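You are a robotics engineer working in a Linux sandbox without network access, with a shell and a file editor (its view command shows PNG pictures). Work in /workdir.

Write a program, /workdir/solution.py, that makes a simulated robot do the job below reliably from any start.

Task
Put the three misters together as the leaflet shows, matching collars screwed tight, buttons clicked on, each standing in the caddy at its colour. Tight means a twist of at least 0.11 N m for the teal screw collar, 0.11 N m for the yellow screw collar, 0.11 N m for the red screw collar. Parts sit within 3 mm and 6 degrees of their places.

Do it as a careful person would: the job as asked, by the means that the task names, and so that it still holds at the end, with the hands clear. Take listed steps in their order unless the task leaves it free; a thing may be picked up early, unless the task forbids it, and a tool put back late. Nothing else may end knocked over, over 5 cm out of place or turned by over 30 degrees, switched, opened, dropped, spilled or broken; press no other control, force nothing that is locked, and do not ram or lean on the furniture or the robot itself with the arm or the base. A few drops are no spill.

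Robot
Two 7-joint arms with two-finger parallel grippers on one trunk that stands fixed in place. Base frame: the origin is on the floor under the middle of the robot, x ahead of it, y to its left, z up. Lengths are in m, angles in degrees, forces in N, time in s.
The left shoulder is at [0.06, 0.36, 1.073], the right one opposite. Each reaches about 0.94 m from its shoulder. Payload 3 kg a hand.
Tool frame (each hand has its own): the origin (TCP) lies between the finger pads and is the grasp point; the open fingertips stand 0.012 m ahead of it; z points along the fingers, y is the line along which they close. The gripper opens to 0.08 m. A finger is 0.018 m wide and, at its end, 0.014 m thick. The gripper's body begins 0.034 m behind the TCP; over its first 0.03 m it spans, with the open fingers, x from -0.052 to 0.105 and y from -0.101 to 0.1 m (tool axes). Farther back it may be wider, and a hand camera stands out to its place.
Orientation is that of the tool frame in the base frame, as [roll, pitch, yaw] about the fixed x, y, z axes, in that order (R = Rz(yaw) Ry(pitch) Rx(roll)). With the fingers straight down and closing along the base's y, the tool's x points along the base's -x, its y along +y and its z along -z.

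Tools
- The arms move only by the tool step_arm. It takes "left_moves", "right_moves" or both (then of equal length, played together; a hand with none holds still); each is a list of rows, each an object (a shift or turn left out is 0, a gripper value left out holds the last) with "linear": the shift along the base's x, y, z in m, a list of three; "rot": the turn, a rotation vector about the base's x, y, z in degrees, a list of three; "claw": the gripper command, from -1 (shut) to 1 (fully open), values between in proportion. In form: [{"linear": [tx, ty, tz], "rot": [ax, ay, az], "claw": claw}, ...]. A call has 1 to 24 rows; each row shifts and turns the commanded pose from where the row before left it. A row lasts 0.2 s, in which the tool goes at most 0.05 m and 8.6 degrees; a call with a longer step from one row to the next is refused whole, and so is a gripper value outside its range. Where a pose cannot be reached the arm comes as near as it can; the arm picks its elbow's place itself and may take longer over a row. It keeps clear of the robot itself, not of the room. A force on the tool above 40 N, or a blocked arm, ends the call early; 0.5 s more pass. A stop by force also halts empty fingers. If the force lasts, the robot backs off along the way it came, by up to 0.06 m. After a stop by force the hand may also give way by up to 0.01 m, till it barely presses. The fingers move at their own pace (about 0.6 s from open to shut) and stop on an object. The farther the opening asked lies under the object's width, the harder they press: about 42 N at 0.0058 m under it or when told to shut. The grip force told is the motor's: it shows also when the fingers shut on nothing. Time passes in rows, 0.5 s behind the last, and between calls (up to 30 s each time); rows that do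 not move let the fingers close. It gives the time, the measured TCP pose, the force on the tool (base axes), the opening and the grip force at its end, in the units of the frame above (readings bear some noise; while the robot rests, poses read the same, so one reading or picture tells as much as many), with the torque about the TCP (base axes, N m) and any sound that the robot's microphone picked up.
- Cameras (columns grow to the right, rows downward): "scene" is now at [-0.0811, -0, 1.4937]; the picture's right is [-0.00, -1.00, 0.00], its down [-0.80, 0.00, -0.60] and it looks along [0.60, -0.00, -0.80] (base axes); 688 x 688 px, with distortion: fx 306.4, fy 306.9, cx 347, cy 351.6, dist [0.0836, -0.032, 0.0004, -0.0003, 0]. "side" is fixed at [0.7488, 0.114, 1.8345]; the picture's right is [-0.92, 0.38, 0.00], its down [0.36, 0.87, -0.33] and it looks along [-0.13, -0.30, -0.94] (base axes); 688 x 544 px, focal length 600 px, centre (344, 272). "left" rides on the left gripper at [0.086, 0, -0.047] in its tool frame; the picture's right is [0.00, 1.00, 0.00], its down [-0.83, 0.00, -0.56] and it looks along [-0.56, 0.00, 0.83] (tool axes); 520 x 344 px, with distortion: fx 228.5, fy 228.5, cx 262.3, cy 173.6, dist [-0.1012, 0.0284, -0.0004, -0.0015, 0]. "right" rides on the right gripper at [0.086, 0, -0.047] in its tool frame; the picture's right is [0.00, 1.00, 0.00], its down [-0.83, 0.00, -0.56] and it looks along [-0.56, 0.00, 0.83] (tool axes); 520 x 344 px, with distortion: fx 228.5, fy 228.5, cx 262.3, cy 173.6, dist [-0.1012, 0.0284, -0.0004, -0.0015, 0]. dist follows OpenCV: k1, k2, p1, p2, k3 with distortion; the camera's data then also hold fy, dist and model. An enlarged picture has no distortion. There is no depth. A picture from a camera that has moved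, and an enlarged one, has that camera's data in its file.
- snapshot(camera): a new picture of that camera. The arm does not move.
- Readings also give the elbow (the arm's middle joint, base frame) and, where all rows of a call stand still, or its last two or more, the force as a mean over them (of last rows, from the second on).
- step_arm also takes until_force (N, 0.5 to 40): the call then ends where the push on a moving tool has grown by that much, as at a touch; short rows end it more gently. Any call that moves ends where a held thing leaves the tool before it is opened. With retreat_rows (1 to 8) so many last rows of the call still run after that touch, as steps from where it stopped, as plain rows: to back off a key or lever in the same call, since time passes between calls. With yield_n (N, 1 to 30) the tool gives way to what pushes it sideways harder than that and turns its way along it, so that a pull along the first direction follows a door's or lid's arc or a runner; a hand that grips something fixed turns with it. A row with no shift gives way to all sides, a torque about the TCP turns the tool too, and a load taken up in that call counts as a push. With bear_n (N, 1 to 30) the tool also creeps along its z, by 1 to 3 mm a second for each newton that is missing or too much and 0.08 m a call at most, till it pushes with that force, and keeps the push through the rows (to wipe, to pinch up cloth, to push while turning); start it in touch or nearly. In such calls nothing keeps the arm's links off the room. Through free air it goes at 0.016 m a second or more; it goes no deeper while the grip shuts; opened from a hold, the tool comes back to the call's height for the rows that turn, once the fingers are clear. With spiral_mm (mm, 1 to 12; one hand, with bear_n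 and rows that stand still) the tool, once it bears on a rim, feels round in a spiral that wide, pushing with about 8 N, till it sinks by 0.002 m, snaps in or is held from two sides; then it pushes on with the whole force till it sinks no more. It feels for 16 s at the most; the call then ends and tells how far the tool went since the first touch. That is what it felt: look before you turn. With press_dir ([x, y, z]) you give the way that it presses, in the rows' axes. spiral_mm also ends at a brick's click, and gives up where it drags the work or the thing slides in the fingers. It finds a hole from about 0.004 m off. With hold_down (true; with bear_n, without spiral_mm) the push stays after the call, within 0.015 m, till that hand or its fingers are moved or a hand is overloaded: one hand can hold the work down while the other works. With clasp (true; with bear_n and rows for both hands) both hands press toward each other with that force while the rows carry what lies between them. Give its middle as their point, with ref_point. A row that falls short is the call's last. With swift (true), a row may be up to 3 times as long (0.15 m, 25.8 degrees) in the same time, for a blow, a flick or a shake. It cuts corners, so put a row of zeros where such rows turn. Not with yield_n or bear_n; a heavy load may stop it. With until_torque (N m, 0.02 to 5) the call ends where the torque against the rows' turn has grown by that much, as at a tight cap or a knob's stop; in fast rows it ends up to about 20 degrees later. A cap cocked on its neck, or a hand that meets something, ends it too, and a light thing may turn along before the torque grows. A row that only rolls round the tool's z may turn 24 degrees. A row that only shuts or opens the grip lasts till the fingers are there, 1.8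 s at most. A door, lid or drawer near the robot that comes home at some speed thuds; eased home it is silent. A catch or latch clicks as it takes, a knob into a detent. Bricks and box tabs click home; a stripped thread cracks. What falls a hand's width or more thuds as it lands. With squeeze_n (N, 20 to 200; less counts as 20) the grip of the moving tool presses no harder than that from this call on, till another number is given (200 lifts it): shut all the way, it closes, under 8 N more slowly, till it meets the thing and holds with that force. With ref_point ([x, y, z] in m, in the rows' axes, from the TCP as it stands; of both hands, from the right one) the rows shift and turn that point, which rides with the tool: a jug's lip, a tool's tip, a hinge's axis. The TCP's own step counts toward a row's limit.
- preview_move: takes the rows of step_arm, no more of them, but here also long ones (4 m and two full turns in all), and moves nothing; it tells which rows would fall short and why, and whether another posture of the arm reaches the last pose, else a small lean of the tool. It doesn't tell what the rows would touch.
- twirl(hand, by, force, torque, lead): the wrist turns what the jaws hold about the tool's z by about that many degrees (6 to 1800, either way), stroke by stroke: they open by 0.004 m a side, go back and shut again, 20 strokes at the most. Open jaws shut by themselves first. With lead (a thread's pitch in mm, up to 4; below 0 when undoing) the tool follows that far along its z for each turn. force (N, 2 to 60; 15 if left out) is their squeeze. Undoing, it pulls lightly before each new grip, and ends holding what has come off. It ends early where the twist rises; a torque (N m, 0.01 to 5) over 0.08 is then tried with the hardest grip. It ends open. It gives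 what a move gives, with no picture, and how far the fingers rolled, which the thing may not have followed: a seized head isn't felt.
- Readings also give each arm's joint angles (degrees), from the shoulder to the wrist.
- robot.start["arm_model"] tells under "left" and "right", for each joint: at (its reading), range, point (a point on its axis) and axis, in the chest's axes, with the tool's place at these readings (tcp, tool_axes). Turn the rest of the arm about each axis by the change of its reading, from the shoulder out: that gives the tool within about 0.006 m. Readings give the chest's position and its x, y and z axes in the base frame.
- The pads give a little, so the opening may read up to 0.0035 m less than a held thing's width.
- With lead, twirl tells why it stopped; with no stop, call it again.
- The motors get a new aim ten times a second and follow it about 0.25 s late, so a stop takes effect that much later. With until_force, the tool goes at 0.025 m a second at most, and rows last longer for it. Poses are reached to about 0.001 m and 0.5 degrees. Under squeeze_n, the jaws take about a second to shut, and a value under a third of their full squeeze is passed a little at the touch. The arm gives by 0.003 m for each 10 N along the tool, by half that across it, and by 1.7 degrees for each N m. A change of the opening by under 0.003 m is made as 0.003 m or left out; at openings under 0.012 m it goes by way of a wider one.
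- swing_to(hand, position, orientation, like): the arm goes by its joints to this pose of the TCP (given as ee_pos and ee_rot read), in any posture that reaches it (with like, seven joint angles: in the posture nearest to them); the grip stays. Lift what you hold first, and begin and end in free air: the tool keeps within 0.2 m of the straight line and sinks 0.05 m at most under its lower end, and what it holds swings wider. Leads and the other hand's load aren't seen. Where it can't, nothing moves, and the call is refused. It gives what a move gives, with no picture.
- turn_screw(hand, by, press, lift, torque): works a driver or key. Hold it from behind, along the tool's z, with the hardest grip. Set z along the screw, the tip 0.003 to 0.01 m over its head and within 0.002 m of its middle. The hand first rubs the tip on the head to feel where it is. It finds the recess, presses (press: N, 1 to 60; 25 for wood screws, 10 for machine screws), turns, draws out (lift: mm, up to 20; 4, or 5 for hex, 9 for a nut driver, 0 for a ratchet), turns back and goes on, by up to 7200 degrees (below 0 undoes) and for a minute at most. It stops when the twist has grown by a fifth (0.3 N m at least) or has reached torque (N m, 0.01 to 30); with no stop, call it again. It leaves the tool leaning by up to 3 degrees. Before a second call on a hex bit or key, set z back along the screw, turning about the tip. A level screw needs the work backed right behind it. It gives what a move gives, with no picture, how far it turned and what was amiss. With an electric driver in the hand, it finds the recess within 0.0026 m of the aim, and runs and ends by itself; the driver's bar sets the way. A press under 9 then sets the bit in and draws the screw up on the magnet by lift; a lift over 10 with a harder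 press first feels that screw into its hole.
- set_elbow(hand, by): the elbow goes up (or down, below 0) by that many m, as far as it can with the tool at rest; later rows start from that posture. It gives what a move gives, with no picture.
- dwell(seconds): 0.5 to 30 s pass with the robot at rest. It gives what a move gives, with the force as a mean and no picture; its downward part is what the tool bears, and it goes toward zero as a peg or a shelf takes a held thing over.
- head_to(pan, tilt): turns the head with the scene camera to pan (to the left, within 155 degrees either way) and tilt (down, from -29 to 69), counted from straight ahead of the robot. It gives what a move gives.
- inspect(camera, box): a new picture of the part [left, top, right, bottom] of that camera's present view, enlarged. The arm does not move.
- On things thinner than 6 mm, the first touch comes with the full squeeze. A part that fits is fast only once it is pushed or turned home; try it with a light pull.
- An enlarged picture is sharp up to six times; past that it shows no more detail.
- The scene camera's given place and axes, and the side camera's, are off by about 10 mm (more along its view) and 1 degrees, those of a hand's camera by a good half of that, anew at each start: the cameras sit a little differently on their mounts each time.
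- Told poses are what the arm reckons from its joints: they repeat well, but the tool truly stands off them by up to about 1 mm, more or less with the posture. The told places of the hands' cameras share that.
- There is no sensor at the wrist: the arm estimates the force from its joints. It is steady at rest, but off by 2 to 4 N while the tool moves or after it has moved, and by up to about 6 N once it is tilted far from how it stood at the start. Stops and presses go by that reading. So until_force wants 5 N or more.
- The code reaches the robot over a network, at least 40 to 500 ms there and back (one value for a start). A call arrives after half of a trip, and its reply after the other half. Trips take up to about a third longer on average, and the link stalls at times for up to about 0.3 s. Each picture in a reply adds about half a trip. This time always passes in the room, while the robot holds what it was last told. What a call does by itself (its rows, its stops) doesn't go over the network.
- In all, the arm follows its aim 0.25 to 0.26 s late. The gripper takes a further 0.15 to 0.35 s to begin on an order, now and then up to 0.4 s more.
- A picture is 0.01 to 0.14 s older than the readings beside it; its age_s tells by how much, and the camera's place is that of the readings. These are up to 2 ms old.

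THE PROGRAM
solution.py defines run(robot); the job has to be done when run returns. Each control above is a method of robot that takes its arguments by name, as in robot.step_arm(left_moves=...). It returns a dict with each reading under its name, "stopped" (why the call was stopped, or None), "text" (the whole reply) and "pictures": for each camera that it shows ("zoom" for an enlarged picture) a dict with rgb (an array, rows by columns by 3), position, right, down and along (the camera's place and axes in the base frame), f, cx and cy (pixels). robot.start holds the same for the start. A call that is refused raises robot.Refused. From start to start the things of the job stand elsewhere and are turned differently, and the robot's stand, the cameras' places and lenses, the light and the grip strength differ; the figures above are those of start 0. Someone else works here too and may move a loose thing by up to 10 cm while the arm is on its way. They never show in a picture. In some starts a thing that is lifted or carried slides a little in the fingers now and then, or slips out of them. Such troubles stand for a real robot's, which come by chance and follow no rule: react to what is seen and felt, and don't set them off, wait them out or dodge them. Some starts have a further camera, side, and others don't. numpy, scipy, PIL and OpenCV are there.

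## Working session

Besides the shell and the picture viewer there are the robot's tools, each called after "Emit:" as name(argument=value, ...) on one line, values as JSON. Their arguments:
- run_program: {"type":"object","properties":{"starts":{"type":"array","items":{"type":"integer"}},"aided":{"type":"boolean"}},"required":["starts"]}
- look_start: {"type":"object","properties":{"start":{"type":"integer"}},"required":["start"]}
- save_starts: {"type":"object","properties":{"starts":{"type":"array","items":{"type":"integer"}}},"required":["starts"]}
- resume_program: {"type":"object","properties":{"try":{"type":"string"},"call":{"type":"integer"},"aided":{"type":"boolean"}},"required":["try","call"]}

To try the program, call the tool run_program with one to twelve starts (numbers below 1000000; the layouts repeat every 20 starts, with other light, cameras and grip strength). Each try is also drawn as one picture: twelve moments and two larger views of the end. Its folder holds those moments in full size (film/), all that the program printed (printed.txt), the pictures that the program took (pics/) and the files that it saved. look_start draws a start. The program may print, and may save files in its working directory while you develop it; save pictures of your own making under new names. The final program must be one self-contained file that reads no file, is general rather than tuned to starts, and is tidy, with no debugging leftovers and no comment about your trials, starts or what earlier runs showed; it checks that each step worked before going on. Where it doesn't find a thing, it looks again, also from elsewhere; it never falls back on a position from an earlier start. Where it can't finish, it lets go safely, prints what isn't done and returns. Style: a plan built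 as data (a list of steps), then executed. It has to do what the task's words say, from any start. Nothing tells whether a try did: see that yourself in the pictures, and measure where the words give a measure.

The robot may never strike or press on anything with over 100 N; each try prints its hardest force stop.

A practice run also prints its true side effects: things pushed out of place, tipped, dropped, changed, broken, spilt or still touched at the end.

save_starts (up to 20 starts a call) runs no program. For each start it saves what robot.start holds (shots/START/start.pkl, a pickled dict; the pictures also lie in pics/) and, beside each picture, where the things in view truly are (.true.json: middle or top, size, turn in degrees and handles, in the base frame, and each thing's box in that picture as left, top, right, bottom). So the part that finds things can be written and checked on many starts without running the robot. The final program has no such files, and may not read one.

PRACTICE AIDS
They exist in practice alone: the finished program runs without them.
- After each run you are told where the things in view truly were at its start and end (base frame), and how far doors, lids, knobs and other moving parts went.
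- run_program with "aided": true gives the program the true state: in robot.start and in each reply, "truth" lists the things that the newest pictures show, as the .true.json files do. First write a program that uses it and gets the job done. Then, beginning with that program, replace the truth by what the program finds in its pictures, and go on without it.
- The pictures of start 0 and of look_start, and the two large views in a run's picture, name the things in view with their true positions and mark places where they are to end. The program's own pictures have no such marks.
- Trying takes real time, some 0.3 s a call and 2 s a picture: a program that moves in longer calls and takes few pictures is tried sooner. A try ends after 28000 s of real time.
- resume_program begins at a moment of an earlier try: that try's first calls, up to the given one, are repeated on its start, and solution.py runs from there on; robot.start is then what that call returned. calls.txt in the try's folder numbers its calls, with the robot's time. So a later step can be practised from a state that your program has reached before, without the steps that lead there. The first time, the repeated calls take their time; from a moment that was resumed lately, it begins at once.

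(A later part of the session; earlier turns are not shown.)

```bash
cd /workdir && ls src tmp | head -80 && wc -l src/*.py && cat src/a_base.py src/b_view.py
```

```text
src:
a_base.py
b_view.py
c_fit.py
d_find.py
e_room.py
f_arm.py
g_bench.py
h_job.py
i_job.py
j_plan.py

tmp:
a.png
b.png
bench0.pkl
bench1.pkl
bench10.pkl
bench11.pkl
bench12.pkl
bench13.pkl
bench14.pkl
bench15.pkl
bench16.pkl
bench17.pkl
bench18.pkl
bench19.pkl
bench2.pkl
bench3.pkl
bench4.pkl
bench5.pkl
bench6.pkl
bench7.pkl
bench8.pkl
bench9.pkl
build.sh
cal.py
calib.pkl
dbg.py
dim.py
ed.py
fing.png
hand.png
head.py
lay.png
lay.py
m1.py
m1.txt
m2.py
m2.txt
mock.py
mont.py
off.py
off2.py
plot.py
scene0.png
scene1.png
scene2.png
scene3.png
scene4.png
showlog.py
sl.py
t1.py
t10.py
t11.py
t12.py
t2.py
t3.py
t3b.py
t4.py
t5.py
t6.py
t7.py
t8.py
t9.py
x0.npy
  121 src/a_base.py
  109 src/b_view.py
  176 src/c_fit.py
  171 src/d_find.py
  124 src/e_room.py
  154 src/f_arm.py
  212 src/g_bench.py
  270 src/h_job.py
  229 src/i_job.py
   53 src/j_plan.py
 1619 total
"""Assemble three misters in their caddy: bottles, pumps, screw collars, buttons.

The two hand cameras survey the table and are calibrated on the caddy. The job is a
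list of steps. Each step looks at its part and at the place where it goes, chooses an
arm and a way to hold the hand that clears everything else, and checks the result by
sight, by the height of the touch, by the twist or by the click.
"""
import itertools
from dataclasses import dataclass

import cv2
import numpy as np
from scipy import ndimage
from scipy.optimize import least_squares
from scipy.spatial import cKDTree
from scipy.spatial.transform import Rotation

MM = 0.001
UP = np.array([0.0, 0.0, 1.0])
COLOURS = ("teal", "yellow", "red")

# The workplace and the kit, in metres.
TABLE = 0.800
AREA = ((0.22, 1.06), (-0.50, 0.42))
CADDY_SIZE = (0.1954, 0.0756, 0.032)
CADDY_FLOOR = TABLE + 0.008
HOLE_RADIUS, HOLE_PITCH, HOLE_BACK, DAB_FRONT = 0.021, 0.065, 0.008, 0.032
STAND_SIZE = (0.152, 0.064, 0.100)
STAND_TOP_WIDTH, PUMP_PITCH = 0.044, 0.045
LEAFLET_SIZE = (0.420, 0.195, 0.265)
LEAFLET_LEAN, LEAFLET_BORDER, LEAFLET_VOTES = 0.575, 0.014, 25

# How the work is done.
ATTEMPTS = 4
GOOD_FIT = 0.55             # share of a model's outline that has to lie on edges
FULL_STRETCH = 0.714        # from shoulder to wrist
LOOK_RISE = 0.045           # the hand looks from this far above a grip
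AWKWARD = 6.0               # a grip that costs more is avoided
TILTS = (0, -7, 7, -14, 14, -20, 20)
STEEP_TILTS = (*TILTS, -30, -40, -50)
THREAD_TURN = 820           # degrees; the bottle turns along once its collar is down
SCREW_PRESS = 14            # N
TIGHT = 0.26                # N m, with a margin over the 0.11 asked for the noise of the readings

# Where each hand takes its pictures of the table: TCP, heading, tilt.
SURVEY = {
    "right": ((0.48, -0.40, 1.15, 20, 0), (0.52, -0.46, 1.15, 25, 0), (0.54, -0.34, 1.16, 15, 0),
              (0.62, -0.28, 1.15, 60, -10), (0.66, -0.12, 1.14, 110, -15), (0.62, -0.02, 1.13, 0, -10),
              (0.60, 0.00, 1.13, -70, -10), (0.50, -0.06, 1.15, 0, -30)),
    "left": ((0.50, 0.22, 1.14, -30, -10), (0.60, 0.14, 1.13, -110, -10), (0.68, 0.06, 1.14, -50, -15),
             (0.56, 0.08, 1.13, 60, -10), (0.54, 0.06, 1.15, -10, -32)),
}


class Trouble(Exception):
    """A step did not go as it should."""


def unit(v):
    return v / np.maximum(np.linalg.norm(v, axis=-1, keepdims=True), 1e-12)


def turn(vector):
    """The rotation matrix of a rotation vector in degrees."""
    return Rotation.from_rotvec(np.array(vector, float), degrees=True).as_matrix()


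def turn_between(start, end):
    return Rotation.from_matrix(end @ start.T).as_rotvec(degrees=True)


def wrap(angle):
    return (angle + 180.0) % 360.0 - 180.0


def bearing(v):
    return np.degrees(np.arctan2(v[1], v[0]))


def level(angle):
    """The level unit vector with this bearing."""
    return np.array([np.cos(np.radians(angle)), np.sin(np.radians(angle)), 0.0])


def at_height(point, z):
    return np.array([point[0], point[1], z])


def apart(a, b):
    """The level distance between two points."""
    return float(np.hypot(a[0] - b[0], a[1] - b[1]))


def attitude(heading, tilt=0.0):
    """Tool axes with the camera looking along heading and the fingers tilted that way from down."""
    return turn([0, 0, heading]) @ turn([0, -tilt, 0]) @ np.diag([-1.0, 1.0, -1.0])


@dataclass(frozen=True)
class Pose:
    """A pose of the tool whose fingers close along a level line. The heading is not wrapped."""
    tcp: np.ndarray
    heading: float
    tilt: float = 0.0

    @property
    def axes(self):
        return attitude(self.heading, self.tilt)

    def shifted(self, shift):
        return Pose(self.tcp + shift, self.heading, self.tilt)

    def above(self, z):
        return Pose(at_height(self.tcp, max(z, self.tcp[2])), self.heading, self.tilt)

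    def towards(self, goal, stride, swing):
        """The poses on the straight way to goal, in steps of at most stride and swing."""
        turns = np.array([goal.heading - self.heading, goal.tilt - self.tilt])
        count = int(max(np.linalg.norm(goal.tcp - self.tcp) / stride, np.linalg.norm(turns) / swing)) + 1
        return [Pose(self.tcp + k * (goal.tcp - self.tcp), *((self.heading, self.tilt) + k * turns))
                for k in np.arange(1, count + 1) / count]


# ---------------------------------------------------------------------------- pictures

class Camera:
    """A hand camera: its place on the tool, the correction of that place, and its white."""

    def __init__(self, picture, tcp, axes):
        self.picture = picture
        self.place = axes.T @ (np.array(picture["position"]) - tcp)
        told = axes.T @ np.array([picture[k] for k in ("right", "down", "along")]).T
        self.axes = Rotation.from_matrix(told).as_matrix()
        self.correction, self.calibrated = np.zeros(6), False
        self.white = np.full(3, 180.0)

    def mount(self, correction=None):
        correction = self.correction if correction is None else correction
        return self.place + correction[:3], turn(correction[3:]) @ self.axes


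class View:
    """A picture together with the pose of the hand that took it."""

    def __init__(self, picture, camera, tcp, axes, opening):
        self.rgb = np.ascontiguousarray(picture["rgb"])
        self.camera, self.tcp, self.axes, self.opening = camera, tcp, axes, opening
        self.focal = np.array([picture["f"], picture.get("fy", picture["f"])], float)
        self.centre = np.array([picture["cx"], picture["cy"]], float) - 0.5
        dist = picture.get("dist")
        self.dist = np.zeros(5) if dist is None else np.array(dist, float)
        self.smooth = cv2.GaussianBlur(self.rgb.astype(np.float32), (0, 0), 0.8)
        self.light = cv2.GaussianBlur((self.rgb.astype(np.float32) / 255) ** 2.2, (0, 0), 0.8)
        self.open = np.ones(self.rgb.shape[:2], np.float32)
        for side in (-1, 1):
            corners = [(x, side * (opening / 2 + y), z)
                       for z, half, outer in ((0.0125, 0.009, 0.015), (-0.03, 0.011, 0.032))
                       for x in (-half, half) for y in (0, outer)]
            self.cover(tcp + np.array(corners) @ axes.T)

    def pose(self, correction=None):
        place, axes = self.camera.mount(correction)
        return self.tcp + self.axes @ place, self.axes @ axes

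    @property
    def eye(self):
        return self.pose()[0]

    def project(self, points, correction=None):
        eye, axes = self.pose(correction)
        local = (points - eye) @ axes
        depth = np.maximum(local[..., 2], 1e-4)
        x, y = local[..., 0] / depth, local[..., 1] / depth
        k1, k2, p1, p2, _ = self.dist
        r2 = np.minimum(x * x + y * y, 4.0)
        gain = 1 + k1 * r2 + k2 * r2 * r2
        bent = np.stack([x * gain + 2 * p1 * x * y + p2 * (r2 + 2 * x * x),
                         y * gain + p1 * (r2 + 2 * y * y) + 2 * p2 * x * y], -1)
        return np.clip(self.centre + self.focal * bent, -2e4, 2e4)

    def rays(self, pixels):
        flat = (pixels - self.centre) / self.focal
        flat = cv2.undistortPointsIter(flat[:, None], np.eye(3), self.dist, None, None,
                                       (cv2.TERM_CRITERIA_COUNT, 20, 0))[:, 0]
        return unit(np.c_[flat, np.ones(len(flat))] @ self.pose()[1].T)

    def scale(self, point):
        """Pixels per metre at that point."""
        eye, axes = self.pose()
        return self.focal[0] / max((point - eye) @ axes[:, 2], 0.02)

    def cover(self, points):
        """Mark what lies behind the convex hull of these points as hidden."""
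        hull = cv2.convexHull(np.round(self.project(points)).astype(np.int32))
        cv2.fillConvexPoly(self.open, hull, 0.0)
        cv2.polylines(self.open, [hull], True, 0.0, 7)

    def classes(self):
        """For each kind of surface, how much each pixel looks like it (0 to 1)."""
        rgb = self.smooth / self.camera.white.astype(np.float32)
        hue, saturation, value = cv2.split(cv2.cvtColor(rgb, cv2.COLOR_RGB2HSV))
        return {name: (ramp(np.abs(wrap(hue - middle)), *width) * band(saturation, *sat)
                       * band(value, *val)).astype(np.float32)
                for name, (middle, width, sat, val) in SURFACES.items()}


# Hue with its spread, and the soft limits of saturation and of brightness against the table.
SURFACES = {
    "teal": (193, (26, 15), (0.15, 0.28, 2, 3), (0.05, 0.12, 2, 3)),
    "yellow": (42, (13, 9), (0.42, 0.55, 2, 3), (0.2, 0.32, 2, 3)),
    "red": (356, (20, 13), (0.25, 0.4, 2, 3), (0.08, 0.18, 2, 3)),
    "wood": (31, (14, 8), (0.18, 0.28, 0.5, 0.6), (0.45, 0.65, 2, 3)),
    "dark": (0, (400, 200), (-2, -1, 0.2, 0.3), (-2, -1, 0.4, 0.55)),
    "pale": (0, (400, 200), (-2, -1, 0.15, 0.25), (0.4, 0.55, 9, 10)),
}


def ramp(value, zero, one):
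    return np.clip((value - zero) / (one - zero), 0, 1)


def band(value, low_zero, low_one, high_one, high_zero):
    return ramp(value, low_zero, low_one) * ramp(value, high_zero, high_one)


def sample(image, pixels):
    pixels = np.asarray(pixels, np.float32)
    grid = pixels if pixels.ndim == 3 else pixels[None]
    values = cv2.remap(image, grid[..., 0], grid[..., 1], cv2.INTER_LINEAR)
    return values if pixels.ndim == 3 else values[0]
```

```bash
cd /workdir && cat src/c_fit.py src/d_find.py
```

```text
# ---------------------------------------------------------------------------- outlines

def circle(radius, z, count):
    angle = np.linspace(0, 2 * np.pi, count, endpoint=False)
    return np.c_[radius * np.cos(angle), radius * np.sin(angle), np.full(count, z)]


@dataclass(frozen=True)
class Shape:
    """A round part: (radius, height) pairs in mm from the foot up, and rims seen on its top.

    A shape that is cut goes on below its lowest pair, so no edge shows there.
    """
    profile: tuple
    rims: tuple = ()
    cut: bool = False

    @property
    def height(self):
        return self.profile[-1][1] * MM

    @property
    def radius(self):
        return max(r for r, _ in self.profile) * MM

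    def rings(self):
        return np.array([circle(r * MM, z * MM, 48) for r, z in self.profile])

    def mask(self, view, foot, axes):
        mask = np.zeros(view.open.shape, np.float32)
        rings = np.round(view.project(foot + self.rings() @ axes.T) * 16).astype(np.int32)
        for pair in zip(rings, rings[1:]):
            cv2.fillConvexPoly(mask, cv2.convexHull(np.vstack(pair)), 1.0, shift=4)
        return mask

    def outline(self, view, foot, axes):
        """Points and tangents of the edges that show in the view, in the part's own frame."""
        eye = (view.eye - foot) @ axes
        points = [np.vstack([circle(r * MM, z * MM, int(4 * r) + 6) for r, z in self.profile[self.cut:]])]
        tangents = [np.cross(UP, points[0])]
        profile = np.array(self.profile) * MM
        for (r0, z0), (r1, z1) in zip(profile, profile[1:]):
            if z1 - z0 < 2 * MM:
                continue
            slope = (r1 - r0) / (z1 - z0)
            cosine = (r0 + slope * (eye[2] - z0)) / max(np.hypot(*eye[:2]), 1e-6)
            for side in (-1, 1) if abs(cosine) < 1 else ():
                out = level(bearing(eye) + side * np.degrees(np.arccos(cosine)))
                z = np.linspace(z0, z1, min(int((z1 - z0) / MM / 1.2) + 2, 24))[1:-1, None]
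                points.append((r0 + slope * (z - z0)) * out + z * UP)
                tangents.append(np.tile(slope * out + UP, (len(z), 1)))
        points, tangents = np.vstack(points), unit(np.vstack(tangents))
        pixels, normals = image_edges(view, foot + points @ axes.T, tangents @ axes.T)
        mask = self.mask(view, foot, axes)
        free = np.minimum(sample(mask, pixels + 1.6 * normals), sample(mask, pixels - 1.6 * normals))
        points, tangents = points[free < 0.3], tangents[free < 0.3]
        for r, z in self.rims:
            rim = circle(r * MM, z * MM, int(4 * r) + 6)
            points, tangents = np.vstack([points, rim]), np.vstack([tangents, unit(np.cross(UP, rim))])
        return points, tangents


def raised(profile, by):
    return tuple((r, z + by) for r, z in profile)


SHOULDER = ((20.0, 73.4), (17.5, 79.0), (11.0, 84.0))
STEM = ((6.0, 14.5), (5.1, 15.8), (2.5, 15.8), (2.5, 22.5), (1.55, 23.9))
BOTTLE = Shape(((19.0, 0), (20.0, 1.0), *SHOULDER, (11.0, 99.0)))
NECK = Shape(((20.0, 45.0), *SHOULDER, (11.0, 99.0)), cut=True)
PUMP = Shape(((10.5, 0), (10.5, 2.0), (6.0, 2.0), *STEM))
WHOLE_PUMP = Shape(((1.5, -90.0), (1.5, -28.0), (5.5, -24.0), (5.5, 0), *PUMP.profile))
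COLLAR = Shape(((14.5, 0), (14.5, 15.5), (13.0, 17.0)), rims=((7.0, 17.0),))
BUTTON = Shape(((7.95, 0), (7.95, 14.6), (7.35, 15.2)))
CAPPED = Shape((*COLLAR.profile, (6.0, 17.0), *raised(STEM, 12.0)))
MISTER = Shape((*BOTTLE.profile[:-1], (11.0, 87.0), *raised(CAPPED.profile, 87.0)))


def image_edges(view, points, tangents, correction=None):
    pixels = view.project(points, correction)
    along = unit(view.project(points + 0.2 * MM * tangents, correction) - pixels)
    return pixels, np.c_[along[:, 1], -along[:, 0]]


def best_shift(view, pixels, normals, reach):
    """The shift of an outline in the picture that lays it on the most edges."""
    step = max(reach / 14, 1.0)
    image = cv2.GaussianBlur(view.smooth, (0, 0), 0.7 * step)
    span = np.arange(-reach, reach + 0.01, step)
    shifts = np.array([s for s in itertools.product(span, span) if np.hypot(*s) <= reach + 0.01])
    spots = pixels + shifts[:, None]
    change = np.linalg.norm(sample(image, spots + step * normals)
                            - sample(image, spots - step * normals), axis=2)
    score = (change / (change + 25) * sample(view.open, spots)).mean(1)
    return shifts[score.argmax()], step


def nearest_edges(view, pixels, normals, reach):
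    """How far along each normal the clearest nearby edge lies, and how much it counts."""
    span = np.arange(-reach - 1, reach + 1.1, 0.5)
    values = sample(view.light, pixels[:, None] + span[:, None] * normals[:, None])
    change = np.linalg.norm(values[:, 2:] - values[:, :-2], axis=2)
    contrast = 116 * change[:, 1:-1] / (values[:, 2:-2].mean(2) + 0.01) ** 0.55
    span = span[1:-1]
    peak = (change[:, 1:-1] >= change[:, :-2]) & (change[:, 1:-1] > change[:, 2:])
    near = 1 - 0.5 * (span[1:-1] / reach) ** 2
    index = (contrast * peak * near).argmax(1)
    rows = np.arange(len(index))
    before, top, after = (change[rows, index + k] for k in range(3))
    fine = 0.25 * (before - after) / np.minimum(before - 2 * top + after, -1e-6)
    weight = ramp(contrast[rows, index], 1.5, 6.0) * peak[rows, index]
    return span[index + 1] + np.clip(fine, -0.5, 0.5), weight


def align(views, outline, pose, start, spread, reach, correction=lambda x: None):
    """Fit the numbers x so that a model's edges lie on the pictures' edges.

    outline(view, x) gives edges in the model's frame, pose(x) that frame. The fit stays
    within about spread of start and looks for the model up to reach (m) away. Returns x
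    and the share of the visible outline that has found an edge.
    """
    def shown(view, x):
        origin, axes = pose(x)
        points, tangents = outline(view, x)
        pixels, normals = image_edges(view, origin + points @ axes.T, tangents @ axes.T, correction(x))
        seen = sample(view.open, pixels) > 0.99
        return points[seen], pixels[seen], normals[seen]

    def misfit(x, pairs, scale):
        origin, axes = pose(x)
        gaps = [((view.project(origin + points @ axes.T, correction(x)) - goals) * normals).sum(1)
                * weight / scale for view, points, goals, normals, weight in pairs]
        gaps = np.concatenate(gaps)
        return np.r_[0.4 * np.sign(gaps) * np.sqrt(np.log1p(gaps ** 2)), (x - start) / spread]

    start, spread = np.array(start, float), np.array(spread, float)
    x, window, share = start, None, 0.0
    for _ in range(6):
        pairs, steps, found = [], [], []
        for view in views:
            points, pixels, normals = shown(view, x)
            if len(points) < 12:
                continue
            if window is None:
                shift, step = best_shift(view, pixels, normals, reach * view.scale(pose(x)[0]))
                pixels = pixels + shift
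                steps.append(step)
            offset, weight = nearest_edges(view, pixels, normals, window or 1.5 * step + 1)
            pairs.append((view, points, pixels + offset[:, None] * normals, normals, weight))
            found.append(weight * (np.abs(offset) < 1.3))
        if not pairs:
            return x, 0.0
        share = float(np.concatenate(found).mean())
        if window is None:
            x = least_squares(misfit, x, args=(pairs, 3.0 * max(steps)), x_scale=spread).x
            x = least_squares(misfit, x, args=(pairs, max(steps)), x_scale=spread).x
            window = 1.5 * max(steps) + 2
        else:
            x = least_squares(misfit, x, args=(pairs, window / 5), x_scale=spread).x
            window = max(0.6 * window, 2.5)
    return x, share


def fit_upright(view, shape, foot, reach, rise=0.1 * MM):
    """Where near foot the shape stands, and the share of its outline that agrees."""
    axes = np.eye(3)
    return align([view], lambda v, x: shape.outline(v, x, axes), lambda x: (x, axes),
                 foot, (reach, reach, rise), reach)


def paint_share(view, shape, foot, surface):
    """How much of the shape's place in the picture looks like that surface."""
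    mask = shape.mask(view, foot, np.eye(3)) * view.open
    return float((view.classes()[surface] * mask).sum() / (mask.sum() + 1))


# ---------------------------------------------------------------------------- finding things

class Chart:
    """Several pictures laid onto level planes over the table, to vote for where things are."""
    CELL = 2.5 * MM

    def __init__(self, views, area=AREA):
        self.views = views
        self.xs, self.ys = (np.arange(*span, self.CELL) for span in area)
        self.grid = np.stack(np.meshgrid(self.xs, self.ys, [0.0], indexing="ij"), -1)[:, :, 0]
        self.classes = [view.classes() for view in views]
        self.planes = {}

    def plane(self, height):
        if height not in self.planes:
            points = self.grid + (TABLE + height) * UP
            self.planes[height] = []
            for view in self.views:
                pixels = view.project(points).astype(np.float32)
                steep = unit(view.eye - points)[..., 2].astype(np.float32)
                self.planes[height].append((pixels, sample(view.open, pixels) * ramp(steep, 0.35, 0.7)))
        return self.planes[height]

    def layer(self, name, height):
        """How much each cell looks like that surface at that height over the table."""
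        plane = self.plane(height)
        votes = sum(sample(c[name], pixels) * weight for c, (pixels, weight) in zip(self.classes, plane))
        return votes / (sum(weight for _, weight in plane) + 0.05)

    def patch(self, size, heading=0.0):
        """Coordinates along and across heading of a square patch of cells."""
        span = np.arange(-round(size / self.CELL), round(size / self.CELL) + 1) * self.CELL
        x, y = np.meshgrid(span, span, indexing="ij")
        c, s, _ = level(heading)
        return x * c + y * s, y * c - x * s

    def mean(self, layer, inside):
        kernel = inside.astype(np.float32)
        return cv2.filter2D(layer, -1, kernel / kernel.sum(), borderType=cv2.BORDER_CONSTANT)

    def ring(self, layer, inner, outer):
        radius = np.hypot(*self.patch(outer))
        return self.mean(layer, (radius >= inner) & (radius <= outer))

    def peaks(self, score, count, gap=0.02):
        score, found = score.copy(), []
        for _ in range(count):
            i, j = np.unravel_index(score.argmax(), score.shape)
            found.append((float(score[i, j]), at_height(self.grid[i, j], TABLE)))
            score[np.linalg.norm(self.grid - self.grid[i, j], axis=2) < gap] = -9
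        return found

    def value(self, layer, point):
        cell = (np.array(point[:2]) - (self.xs[0], self.ys[0])) / self.CELL
        return float(sample(layer, [cell[::-1]])[0])

    def caddy(self):
        """The likeliest caddy: its score, its middle hole and its heading."""
        wood, best = self.layer("wood", CADDY_SIZE[2]), []
        for heading in range(0, 360, 6):
            u, v = self.patch(0.125, heading)
            rim = np.maximum(np.abs(u) - CADDY_SIZE[0] / 2, np.abs(v + HOLE_BACK) - CADDY_SIZE[1] / 2)
            hole = np.min([np.hypot(u - k * HOLE_PITCH, v) for k in (-1, 0, 1)], 0)
            score = (self.mean(wood, (rim < -4 * MM) & (hole > HOLE_RADIUS + 3 * MM))
                     - self.mean(wood, hole < HOLE_RADIUS - 4 * MM)
                     - 0.5 * self.mean(wood, (rim > 6 * MM) & (rim < 20 * MM)))
            best.append((*self.peaks(score, 1)[0], heading))
        return max(best, key=lambda b: b[0])

    def stand(self):
        """The likeliest drying stand: its score, its middle and its heading."""
        wood, best = self.layer("wood", STAND_SIZE[2]), []
        for heading in range(0, 180, 3):
            u, v = self.patch(0.1, heading)
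            rim = np.maximum(np.abs(u) - STAND_SIZE[0] / 2, np.abs(v) - STAND_TOP_WIDTH / 2)
            hole = np.min([np.hypot(u - k * PUMP_PITCH, v) for k in (-1, 0, 1)], 0)
            score = (self.mean(wood, (rim < -2 * MM) & (hole > 13 * MM))
                     - 0.5 * self.mean(wood, hole < 7 * MM)
                     - 0.5 * self.mean(wood, (rim > 2 * MM) & (rim < 12 * MM)))
            best.append((*self.peaks(score, 1)[0], heading))
        return max(best, key=lambda b: b[0])

    def likeness(self, kind, colour):
        """For each cell, how much it looks as if such a part stood there."""
        if kind == "bottle":
            layers = [(self.layer(colour, h), r * MM) for h, r in ((0.005, 20), (0.04, 20), (0.07, 20), (0.095, 11))]
            cores = [self.ring(layer, 0, r - 3 * MM) for layer, r in layers]
            rims = [self.ring(layer, r + 3 * MM, r + 12 * MM) for layer, r in layers]
            return 0.5 * (np.min(cores, 0) + np.mean(cores, 0)) - np.mean(rims, 0)
        if kind == "collar":
            paint = self.layer(colour, 0.012)
            return (self.ring(paint, 7 * MM, 13 * MM) - self.ring(paint, 20 * MM, 27 * MM)
                    - 0.5 * self.ring(self.layer(colour, 0.06), 0, 10 * MM))
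        dark = self.layer("dark", 0.008)
        return (self.ring(dark, 0, 6 * MM) - self.ring(dark, 13 * MM, 19 * MM)
                - 0.5 * (1 - self.ring(self.layer("pale", 0.0), 14 * MM, 22 * MM)))

    def dabs(self, middle, heading):
        """The heading that has the paint dabs in front, and their colours from left to right."""
        paint = {c: self.ring(self.layer(c, CADDY_SIZE[2]), 0, 8 * MM) for c in COLOURS}

        def fit(choice):
            along, back = level(choice[0]), level(choice[0] + 90)
            return sum(self.value(paint[c], middle + k * HOLE_PITCH * along - DAB_FRONT * back)
                       for k, c in zip((-1, 0, 1), choice[1]))
        return max(itertools.product((heading, heading + 180), itertools.permutations(COLOURS)), key=fit)


@dataclass
class Caddy:
    middle: np.ndarray
    heading: float
    colours: tuple

    def hole(self, colour):
        shift = (self.colours.index(colour) - 1) * HOLE_PITCH * level(self.heading)
        return at_height(self.middle + shift, CADDY_FLOOR)

    @property
    def numbers(self):
        return np.r_[self.middle[:2], self.heading]

    @property
    def points(self):
        origin, axes = self.pose(self.numbers)
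        return origin + self.outline(None, None)[0] @ axes.T

    def place(self, numbers):
        self.middle, self.heading = at_height(numbers, TABLE), float(numbers[2])

    @staticmethod
    def pose(numbers):
        return at_height(numbers, TABLE + CADDY_SIZE[2]), turn([0, 0, numbers[2]])

    @staticmethod
    def outline(view, numbers):
        """The rims of the holes and the border of the top."""
        ring = circle(HOLE_RADIUS, 0, 36)
        points = [ring + (k * HOLE_PITCH, 0, 0) for k in (-1, 0, 1)]
        tangents = [unit(np.cross(UP, ring))] * 3
        half = np.array([CADDY_SIZE[0], CADDY_SIZE[1], 0]) / 2
        corners = half * [(-1, -1, 0), (1, -1, 0), (1, 1, 0), (-1, 1, 0)] - (0, HOLE_BACK, 0)
        for a, b in zip(corners, np.roll(corners, -1, 0)):
            points.append(np.linspace(a, b, int(np.linalg.norm(b - a) / 0.008))[1:-1])
            tangents.append(np.tile(unit(b - a), (len(points[-1]), 1)))
        return np.vstack(points), np.vstack(tangents)


def measure_white(views):
    """The colour of the bare table in these pictures."""
    grid = np.stack(np.meshgrid(*(np.arange(*span, 0.01) for span in AREA), [TABLE]), -1)[:, :, 0]
    found = []
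    for view in views:
        pixels = view.project(grid)
        found.append(sample(view.smooth, pixels)[sample(view.open, pixels) > 0.9])
    rgb = np.vstack(found)
    rgb = rgb[np.ptp(rgb, axis=1) < 0.3 * rgb.max(1)]
    return np.median(rgb[rgb.mean(1) > 0.75 * np.percentile(rgb.mean(1), 85)], 0)


def calibrate(views, caddy, reach):
    """Correct one camera's place so that all its pictures agree on the caddy."""
    camera = views[0].camera
    spread = [0.01, 0.01, 5] + [0.005] * 3 + [0.7] * 3
    x, share = align(views, Caddy.outline, Caddy.pose, np.r_[caddy.numbers, camera.correction],
                     spread, reach, correction=lambda x: x[3:])
    camera.correction = x[3:]
    caddy.place(x[:3])
    return share
```

```bash
cd /workdir && cat src/e_room.py src/f_arm.py
```

```text
# ---------------------------------------------------------------------------- obstacles

def feature_cloud(views):
    """Points over the table on which pairs of pictures agree."""
    sift, matcher = cv2.SIFT_create(contrastThreshold=0.02), cv2.BFMatcher()
    features = []
    for view in views:
        grey = cv2.cvtColor(view.rgb, cv2.COLOR_RGB2GRAY)
        keys, marks = sift.detectAndCompute(grey, (view.open > 0.5).astype(np.uint8))
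        if len(keys) > 2:
            features.append((view.eye, view.rays(np.array([k.pt for k in keys]) - 0.25), marks))
    cloud = [np.zeros((0, 3))]
    for (eye_a, rays_a, marks_a), (eye_b, rays_b, marks_b) in itertools.combinations(features, 2):
        pairs = [(best.queryIdx, best.trainIdx) for best, second in matcher.knnMatch(marks_a, marks_b, 2)
                 if best.distance < 0.85 * second.distance]
        if not pairs:
            continue
        a, b = rays_a[[i for i, _ in pairs]], rays_b[[j for _, j in pairs]]
        cosine, base = (a * b).sum(1), eye_b - eye_a
        sine2 = np.maximum(1 - cosine ** 2, 1e-9)
        reach_a = (a @ base - cosine * (b @ base)) / sine2
        reach_b = (cosine * (a @ base) - b @ base) / sine2
        on_a, on_b = eye_a + reach_a[:, None] * a, eye_b + reach_b[:, None] * b
        good = ((np.linalg.norm(on_a - on_b, axis=1) < 1.5 * MM) & (sine2 > 0.02)
                & (np.minimum(reach_a, reach_b) > 0.1) & (on_a[:, 2] > TABLE + 0.02))
        cloud.append((on_a + on_b)[good] / 2)
    return np.vstack(cloud)


def find_leaflet(cloud, caddy):
    """The middle of the leaning card's lower edge and its heading, from the print on its face."""
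    width, _, height = LEAFLET_SIZE
    cloud = cloud[cloud[:, 2] < TABLE + height]
    best = (LEAFLET_VOTES, None, None, None)
    for heading in np.arange(-180, 0, 1.0):
        edge = cloud @ level(heading + 90) - (cloud[:, 2] - TABLE) * LEAFLET_LEAN
        on_face = np.abs(edge[:, None] - edge) < 0.005
        votes = on_face.sum(1)
        if len(votes) and votes.max() > best[0]:
            chosen = on_face[votes.argmax()]
            best = (votes.max(), heading, edge[chosen].mean(), cloud[chosen] @ level(heading))
    _, heading, edge, along = best
    if heading is None:
        return None
    along = along[(np.abs(along[:, None] - along) < 0.015).sum(1) >= 5]
    if len(along) == 0:
        return None
    half = width / 2 - LEAFLET_BORDER
    beyond = np.median(along) > caddy @ level(heading)
    middle = np.percentile(along, 1) + half if beyond else np.percentile(along, 99) - half
    return at_height(middle * level(heading) + edge * level(heading + 90), TABLE), heading


@dataclass(frozen=True)
class Block:
    """An obstacle between two heights: a rectangle of these half sizes, grown by radius."""
    middle: np.ndarray
    top: float
    radius: float = 0.0
    half: tuple = (0.0, 0.0)
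    heading: float = 0.0
    bottom: float = 0.0

    def beside(self, points):
        c, s, _ = level(self.heading)
        x, y = points[..., 0] - self.middle[0], points[..., 1] - self.middle[1]
        u, v = np.abs(x * c + y * s) - self.half[0], np.abs(y * c - x * s) - self.half[1]
        return np.hypot(np.maximum(u, 0), np.maximum(v, 0)) - self.radius

    def gap(self, points, slack):
        """The room at these points. Heights are well known, so room above counts threefold."""
        aside = np.maximum(self.beside(points), self.bottom - points[..., 2])
        return np.maximum(aside - slack, 3 * (points[..., 2] - self.top - slack))


def round_blocks(shape, foot):
    return [Block(foot, foot[2] + max(z for r, z in shape.profile if r >= radius) * MM, radius * MM)
            for radius in {r for r, _ in shape.profile}]


def leaflet_blocks(edge, heading):
    """The easel: its foot, its leaning board in slices, and the struts behind the board."""
    width, depth, height = LEAFLET_SIZE

    def piece(front, back, low, high, inset=0.0):
        return Block(edge + (front + back) / 2 * level(heading + 90), TABLE + high, 0.002,
                     (width / 2 - inset, (back - front) / 2), heading, TABLE + low)

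    blocks = [piece(0, depth, 0, 2 * MM)]
    for low, high in itertools.pairwise(np.linspace(0, height, 13)):
        blocks.append(piece(low * LEAFLET_LEAN, high * LEAFLET_LEAN, low - 0.012, high))
    for low, high in itertools.pairwise(np.linspace(0, 0.8 * height, 5)):
        blocks.append(piece(high * LEAFLET_LEAN, depth - 0.3 * low, 0, high, inset=0.05))
    return blocks


def least_gap(points, slack, blocks):
    """The least room along the last axis of points."""
    gaps = 3 * (points[..., 2] - TABLE - slack)
    low, high = points.reshape(-1, 3).min(0), points.reshape(-1, 3).max(0)
    for block in blocks:
        if block.beside((low + high) / 2) < apart(low, high) / 2 + 0.1 and block.top > low[2] - 0.03:
            gaps = np.minimum(gaps, block.gap(points, slack))
    return gaps.min(-1)


def hand_points(opening):
    """Points on the hand in its tool frame, and the slack that each is to have."""
    def slab(x0, x1, y, z):
        return [(a, b, z) for a in np.linspace(x0, x1, int((x1 - x0) / 0.018) + 2)
                for b in np.linspace(-y, y, int(2 * y / 0.018) + 2)]

    fingers = [(x, side * (opening / 2 + y), z)
               for z, half, outer in ((0.0123, 0.009, 0.014), (0.0, 0.009, 0.018),
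                                      (-0.012, 0.010, 0.022), (-0.023, 0.011, 0.027))
               for x in (-half, 0, half) for y in (0, outer) for side in (-1, 1)]
    body = [p for z, x in ((-0.034, 0.021), (-0.055, 0.025), (-0.075, 0.028), (-0.095, 0.031))
            for p in slab(-x, x, 0.101, z)]
    body += slab(-0.052, -0.03, 0.017, -0.044) + slab(-0.052, 0.084, 0.017, -0.07)
    body += [(x, y, z) for x, z in ((0.075, -0.052), (0.091, -0.041), (0.105, -0.061)) for y in (-0.013, 0.013)]
    body += [p for r, z in ((0.045, -0.104), (0.06, -0.14), (0.06, -0.19)) for p in circle(r, z, 14)]
    return np.array(fingers + body), np.r_[np.zeros(len(fingers)), np.full(len(body), 5 * MM)]


# ---------------------------------------------------------------------------- the arms

class Link:
    """The robot's controls, its latest readings and what it has heard."""

    def __init__(self, robot):
        self.robot, self.state, self.heard = robot, robot.start, ""

    def call(self, control, **arguments):
        try:
            reply = getattr(self.robot, control)(**arguments)
        except self.robot.Refused as refusal:
            raise Trouble(f"{control} was refused: {refusal}") from refusal
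        if "left_ee_pos" in reply:
            self.state = reply
        self.heard += str(reply.get("heard") or "")
        return reply


class Arm:
    def __init__(self, link, side):
        self.link, self.side = link, side
        self.sign = 1 if side == "left" else -1
        self.shoulder = np.array([0.06, 0.36 * self.sign, 1.073])
        self.rest = Pose(np.array([0.35, 0.50 * self.sign, 1.22]), 0.0)
        self.heading, self.camera, self.hold = 0.0, None, None

    def reading(self, name):
        return np.array(self.link.state[f"{self.side}_{name}"], float)

    @property
    def tcp(self):
        return self.reading("ee_pos")

    @property
    def axes(self):
        return Rotation.from_euler("xyz", self.reading("ee_rot"), degrees=True).as_matrix()

    @property
    def opening(self):
        return float(self.reading("opening"))

    @property
    def pose(self):
        axes = self.axes
        heading = self.heading + wrap(bearing(axes[:, 1]) - 90 - self.heading)
        return Pose(self.tcp, heading, np.degrees(np.arctan2(axes[:, 2] @ level(heading), -axes[2, 2])))

    def headings(self, point):
        """The headings that the last joint allows over this point, in clockwise order."""
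        return np.sort(bearing(point - self.shoulder) + self.sign * np.arange(-195, 106, 10))[::-1]

    def wrists(self, tcps, axes):
        """Where the wrist is for these places and axes of the tool."""
        along = axes[:, :, 2]
        span = tcps - 0.207 * along - self.shoulder
        return self.shoulder + span - 0.088 * unit(span - (span * along).sum(1, keepdims=True) * along)

    def stretch(self, tcps, axes):
        return np.linalg.norm(self.wrists(tcps, axes) - self.shoulder, axis=1)

    def step(self, rows, **options):
        """Play any number of rows, up to the first stop."""
        for first in range(0, len(rows), 20):
            part = rows[first:first + 20]
            reply = self.link.call("step_arm", **{f"{self.side}_moves": part}, **options)
            planned = self.heading + sum(row.get("rot", (0, 0, 0))[2] for row in part)
            self.heading = (self.heading + planned) / 2 if reply.get("stopped") else planned
            self.heading = self.pose.heading
            if reply.get("stopped"):
                break
        return reply

    def move(self, goal, stride=0.04):
        """Go straight to goal through free air."""
        for _ in range(4):
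            tcp, axes, rows = self.tcp, self.axes, []
            if np.linalg.norm(tcp - goal.tcp) < 2.5 * MM and np.linalg.norm(turn_between(axes, goal.axes)) < 1.2:
                return
            for pose in self.pose.towards(goal, stride, 7.5):
                rows.append({"linear": (pose.tcp - tcp).tolist(), "rot": turn_between(axes, pose.axes).tolist()})
                tcp, axes = pose.tcp, pose.axes
            stopped = self.step(rows).get("stopped")
            if stopped:
                raise Trouble(f"the {self.side} arm was stopped: {stopped}")
        raise Trouble(f"the {self.side} arm does not reach {np.round(goal.tcp, 3)}")

    def settle(self, goal, point=(0.0, 0.0, 0.0)):
        """Go to goal so exactly that this point of the tool is right, seen from above."""
        self.move(goal, 0.015)
        for _ in range(4):
            error = goal.tcp + goal.axes @ point - self.tcp - self.axes @ point
            if np.hypot(*error[:2]) < 0.3 * MM:
                return
            self.step([{"linear": error.tolist()}])

    def touch(self, z):
        """Sink to height z, or until something is felt twice at one height. True if it was."""
        felt = np.inf
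        for _ in range(12):
            depth = self.tcp[2] - z
            if depth < 0.8 * MM:
                return False
            count = int(depth / (2 * MM if depth < 0.025 else 5 * MM)) + 1
            if self.step([{"linear": [0, 0, -depth / count]}] * count, until_force=5.5).get("stopped"):
                if felt - self.tcp[2] < 1.0 * MM:
                    break
                felt = self.tcp[2]
        return True

    def bear(self, force, rows):
        return self.step(rows, bear_n=force, press_dir=[0, 0, -1])

    def roll(self, angle, centre):
        """Rows that turn the hand about the upright through centre."""
        lever = at_height(self.tcp - centre, 0.0)
        if np.linalg.norm(lever) < 0.5 * MM and abs(self.pose.tilt) < 0.8:
            count = int(abs(angle) / 18) + 1
            return [{"rot": [0, 0, angle / count]}] * count
        count = int(abs(angle) / 8) + 1
        places = [turn([0, 0, angle * k / count]) @ lever for k in range(count + 1)]
        return [{"linear": shift.tolist(), "rot": [0, 0, angle / count]} for shift in np.diff(places, axis=0)]

    def open(self, width):
        if abs(self.opening - width) > 2 * MM:
            self.step([{"claw": min(width / 0.04 - 1, 1.0)}])

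    def shut(self, width):
        """Grip, and make sure that something of this width is held."""
        self.step([{"claw": -1.0}])
        if not self.grips(width):
            raise Trouble(f"the {self.side} hand shut to {self.opening / MM:.1f} mm, not to {width / MM:.0f} mm")

    def grips(self, width):
        return -3.5 * MM < self.opening - width < 1.5 * MM

    def look(self, points=None, margin=0.008):
        """A picture at rest: the whole view, or enlarged around these points."""
        self.link.call("dwell", seconds=0.5)
        if points is None:
            picture = self.link.call("snapshot", camera=self.side)["pictures"][self.side]
            self.camera = self.camera or Camera(picture, self.tcp, self.axes)
        else:
            points = points.reshape(-1, 3)
            whole = View(self.camera.picture, self.camera, self.tcp, self.axes, self.opening)
            pixels, size = whole.project(points), np.array(whole.open.shape[::-1])
            extent = np.ptp(pixels, axis=0) + 2 * margin * whole.scale(points.mean(0))
            extent = size * np.clip((extent / size).max(), 1 / 5, 1)
            corner = np.clip((pixels.min(0) + pixels.max(0) - extent) / 2, 0, size - extent)
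            box = [int(n) for n in (*corner, *(corner + extent))]
            picture = self.link.call("inspect", camera=self.side, box=box)["pictures"]["zoom"]
        return View(picture, self.camera, self.tcp, self.axes, self.opening)
```

```bash
cd /workdir && cat src/g_bench.py
```

```text
# ---------------------------------------------------------------------------- what is on the table

@dataclass(frozen=True)
class Kind:
    """A kind of part. The last three are heights of its foot on the way into a mister."""
    name: str
    shape: Shape        # as it shows where it waits
    whole: Shape        # as it shows in the hand
    width: float        # where it is gripped
    tips: float         # the height of the fingertips over its foot
    over: float         # clear above its place
    near: float         # just before it can touch
    seat: float         # where it comes to rest

    @property
    def opening(self):
        return self.width + 0.011

    def grip(self, foot, heading, tilt):
        drop = 0.0123 * np.cos(np.radians(tilt)) + 0.0088 * abs(np.sin(np.radians(tilt)))
        return Pose(foot + (self.tips + drop) * UP, heading, tilt)


BOTTLES = Kind("bottle", BOTTLE, BOTTLE, 0.022, 0.0867, TABLE + 0.052, TABLE + 0.038, CADDY_FLOOR)
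PUMPS = Kind("pump", PUMP, WHOLE_PUMP, 0.012, 0.0037, TABLE + 0.214, TABLE + 0.142, TABLE + 0.107)
COLLARS = Kind("collar", COLLAR, COLLAR, 0.029, 0.003, TABLE + 0.150, TABLE + 0.121, TABLE + 0.100)
BUTTONS = Kind("button", BUTTON, BUTTON, 0.016, 0.003, TABLE + 0.152, TABLE + 0.137, TABLE + 0.124)
MISTERS = Kind("mister", MISTER, MISTER, 0.029, 0.090, TABLE + 0.052, TABLE + 0.038, CADDY_FLOOR)
COLLAR_HOME = TABLE + 0.095


@dataclass(eq=False)
class Part:
    """One part of the mister of this colour. Its foot is None while it is not known."""
    kind: Kind
    colour: str
    foot: np.ndarray = None
    fitted: bool = False

    @property
    def surface(self):
        return {"pump": None, "button": "dark"}.get(self.kind.name, self.colour)

    def __str__(self):
        return f"the {self.colour} mister's {self.kind.name}"


@dataclass
class Hold:
    """How a hand holds parts: the foot's offset from the TCP at the tilt that keeps them upright."""
    kind: Kind
    parts: list
    offset: np.ndarray
    tilt: float

    def pose(self, foot, heading):
        return Pose(foot - turn([0, 0, heading]) @ self.offset, heading, self.tilt)

    @property
    def point(self):
        """The foot in the tool frame."""
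        return attitude(0, self.tilt).T @ self.offset

    @property
    def points(self):
        """Points all over the parts, in the tool frame."""
        return (self.offset + self.kind.whole.rings().reshape(-1, 3)) @ attitude(0, self.tilt)

    def refit(self, view):
        """Measure in a picture how the parts sit in the fingers."""
        def pose(x):
            axes = view.axes @ (turn([x[4], 0, 0]) @ attitude(0, x[3])).T
            return view.tcp + axes @ x[:3], axes

        x, share = align([view], lambda v, x: self.kind.whole.outline(v, *pose(x)), pose,
                         (*self.offset, self.tilt, 0), (2 * MM, 0.4 * MM, 2 * MM, 2.0, 0.4), 0.006)
        if share > GOOD_FIT:
            self.offset, self.tilt = attitude(0, x[3]) @ view.axes.T @ (pose(x)[0] - view.tcp), x[3]
        return share


class Bench:
    """Where everything was last seen."""

    def __init__(self):
        self.caddy = self.stand = self.leaflet = None
        self.parts = {(kind.name, colour): Part(kind, colour)
                      for kind in (BOTTLES, PUMPS, COLLARS, BUTTONS) for colour in COLOURS}
        self.bare, self.doubted = [], []

    def part(self, kind, colour):
        return self.parts[kind.name, colour]

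    def mister(self, colour):
        return [part for part in self.parts.values() if part.fitted and part.colour == colour]

    def axis(self, colour):
        """A point on the axis of that mister."""
        bottle = self.part(BOTTLES, colour)
        return bottle.foot if bottle.fitted else self.caddy.hole(colour)

    def slot(self, colour):
        """Where that mister's pump hangs in the stand."""
        middle, heading = self.stand
        return at_height(middle + (COLOURS.index(colour) - 1) * PUMP_PITCH * level(heading), TABLE + STAND_SIZE[2])

    def fixtures(self):
        blocks = leaflet_blocks(*self.leaflet) if self.leaflet else []
        if self.caddy:
            blocks.append(Block(self.caddy.middle - HOLE_BACK * level(self.caddy.heading + 90),
                                TABLE + CADDY_SIZE[2], 0.0, np.array(CADDY_SIZE[:2]) / 2, self.caddy.heading))
        if self.stand:
            middle, heading = self.stand
            blocks += [Block(middle, TABLE + height, 0.002, (STAND_SIZE[0] / 2, width / 2), heading)
                       for width, height in ((STAND_SIZE[1], 0.012), (STAND_TOP_WIDTH, STAND_SIZE[2]))]
        return blocks

    def blocks(self, skip=()):
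        return self.fixtures() + [block for part in self.parts.values()
                                  if part.foot is not None and part not in skip
                                  for block in round_blocks(part.kind.shape, part.foot)]

    def hide(self, view, parts):
        for part in parts:
            if part.foot is not None:
                view.cover(part.foot + part.kind.shape.rings().reshape(-1, 3))

    def hide_in_front(self, view, point, skip):
        """Mark the parts that stand between the camera and this point."""
        self.hide(view, [part for part in self.parts.values() if part.foot is not None and part not in skip
                         and apart(part.foot, view.eye) < apart(point, view.eye)])

    def find_caddy(self, views):
        chart = Chart(views)
        score, middle, heading = chart.caddy()
        if score < 0.35:
            raise Trouble("the caddy is not to be seen")
        if self.caddy is None:
            self.caddy = Caddy(middle, *chart.dabs(middle, heading))
        elif apart(middle, self.caddy.middle) > 0.008 or abs(wrap(2 * (heading - self.caddy.heading))) > 12:
            self.move_caddy([*middle[:2], self.caddy.heading + wrap(2 * (heading - self.caddy.heading)) / 2])

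    def move_caddy(self, numbers):
        holes = {colour: self.caddy.hole(colour) for colour in COLOURS}
        self.caddy.place(numbers)
        for colour in COLOURS:
            for part in self.mister(colour):
                part.foot = part.foot + self.caddy.hole(colour) - holes[colour]

    def find_stand(self, chart):
        score, middle, heading = chart.stand()
        if score < 0.35:
            raise Trouble("the drying stand is not to be seen")
        if self.stand:
            heading = self.stand[1] + wrap(2 * (heading - self.stand[1])) / 2
        self.stand = middle, heading
        for colour in COLOURS:
            if not self.part(PUMPS, colour).fitted:
                self.part(PUMPS, colour).foot = self.slot(colour)

    def find_tall_things(self, views):
        chart, self.leaflet = Chart(views), None
        self.find_stand(chart)
        self.find_loose(chart, BOTTLES)
        cloud = feature_cloud(views)
        unknown = np.min([block.beside(cloud) for block in self.blocks()], 0) > 0.012
        self.leaflet = find_leaflet(cloud[unknown], self.caddy.middle)

    def find_loose(self, chart, kind):
        """Give each loose part of this kind the likeliest place that is not taken."""
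        loose = [self.part(kind, colour) for colour in COLOURS if not self.part(kind, colour).fitted]
        for part in loose:
            part.foot = None
        for part in loose:
            score = chart.likeness(kind.name, part.colour)
            score -= np.maximum(np.linalg.norm(chart.grid[..., :2] - self.caddy.middle[:2], axis=2) - 0.36, 0) * 3
            for block in self.blocks():
                score[block.beside(chart.grid) < 0.6 * kind.shape.radius] = -1
            for name, place in self.doubted:
                score -= 0.3 * (name == kind.name) * (Block(place, 0).beside(chart.grid) < 0.012)
            best, place = chart.peaks(score, 1)[0]
            part.foot = place if best > 0.2 else None

    def read(self, views):
        """Bring everything up to date from the pictures of a survey."""
        self.find_caddy(views)
        chart = Chart(views)
        self.find_stand(chart)
        for kind in (COLLARS, BUTTONS):
            for colour in COLOURS:
                if not self.part(kind, colour).fitted:
                    self.part(kind, colour).foot = None
        self.find_loose(chart, BOTTLES)
        for view in views:
            self.hide(view, [self.part(BOTTLES, colour) for colour in COLOURS])
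        chart = Chart(views)
        self.find_loose(chart, COLLARS)
        self.find_loose(chart, BUTTONS)
        pale = chart.ring(chart.layer("pale", 0.0), 0, 0.045)[::6, ::6]
        self.bare = chart.grid[::6, ::6][pale > 0.85] + TABLE * UP

    def free_spot(self, arm, part):
        """A bare place on the table, well away from other things and easy to reach."""
        if len(self.bare) == 0:
            raise Trouble("no bare place on the table is known")
        room = np.min([block.beside(self.bare) - 0.4 * min(block.top - TABLE, 0.1)
                       for block in self.blocks([part])], 0)
        far = np.max([np.linalg.norm(self.bare - at_height(self.caddy.middle, TABLE), axis=1) - 0.2,
                      np.linalg.norm(self.bare - at_height(arm.shoulder, TABLE), axis=1) - 0.68], 0)
        return self.bare[(np.minimum(room, 0.05) - np.maximum(far, 0)).argmax()]
```

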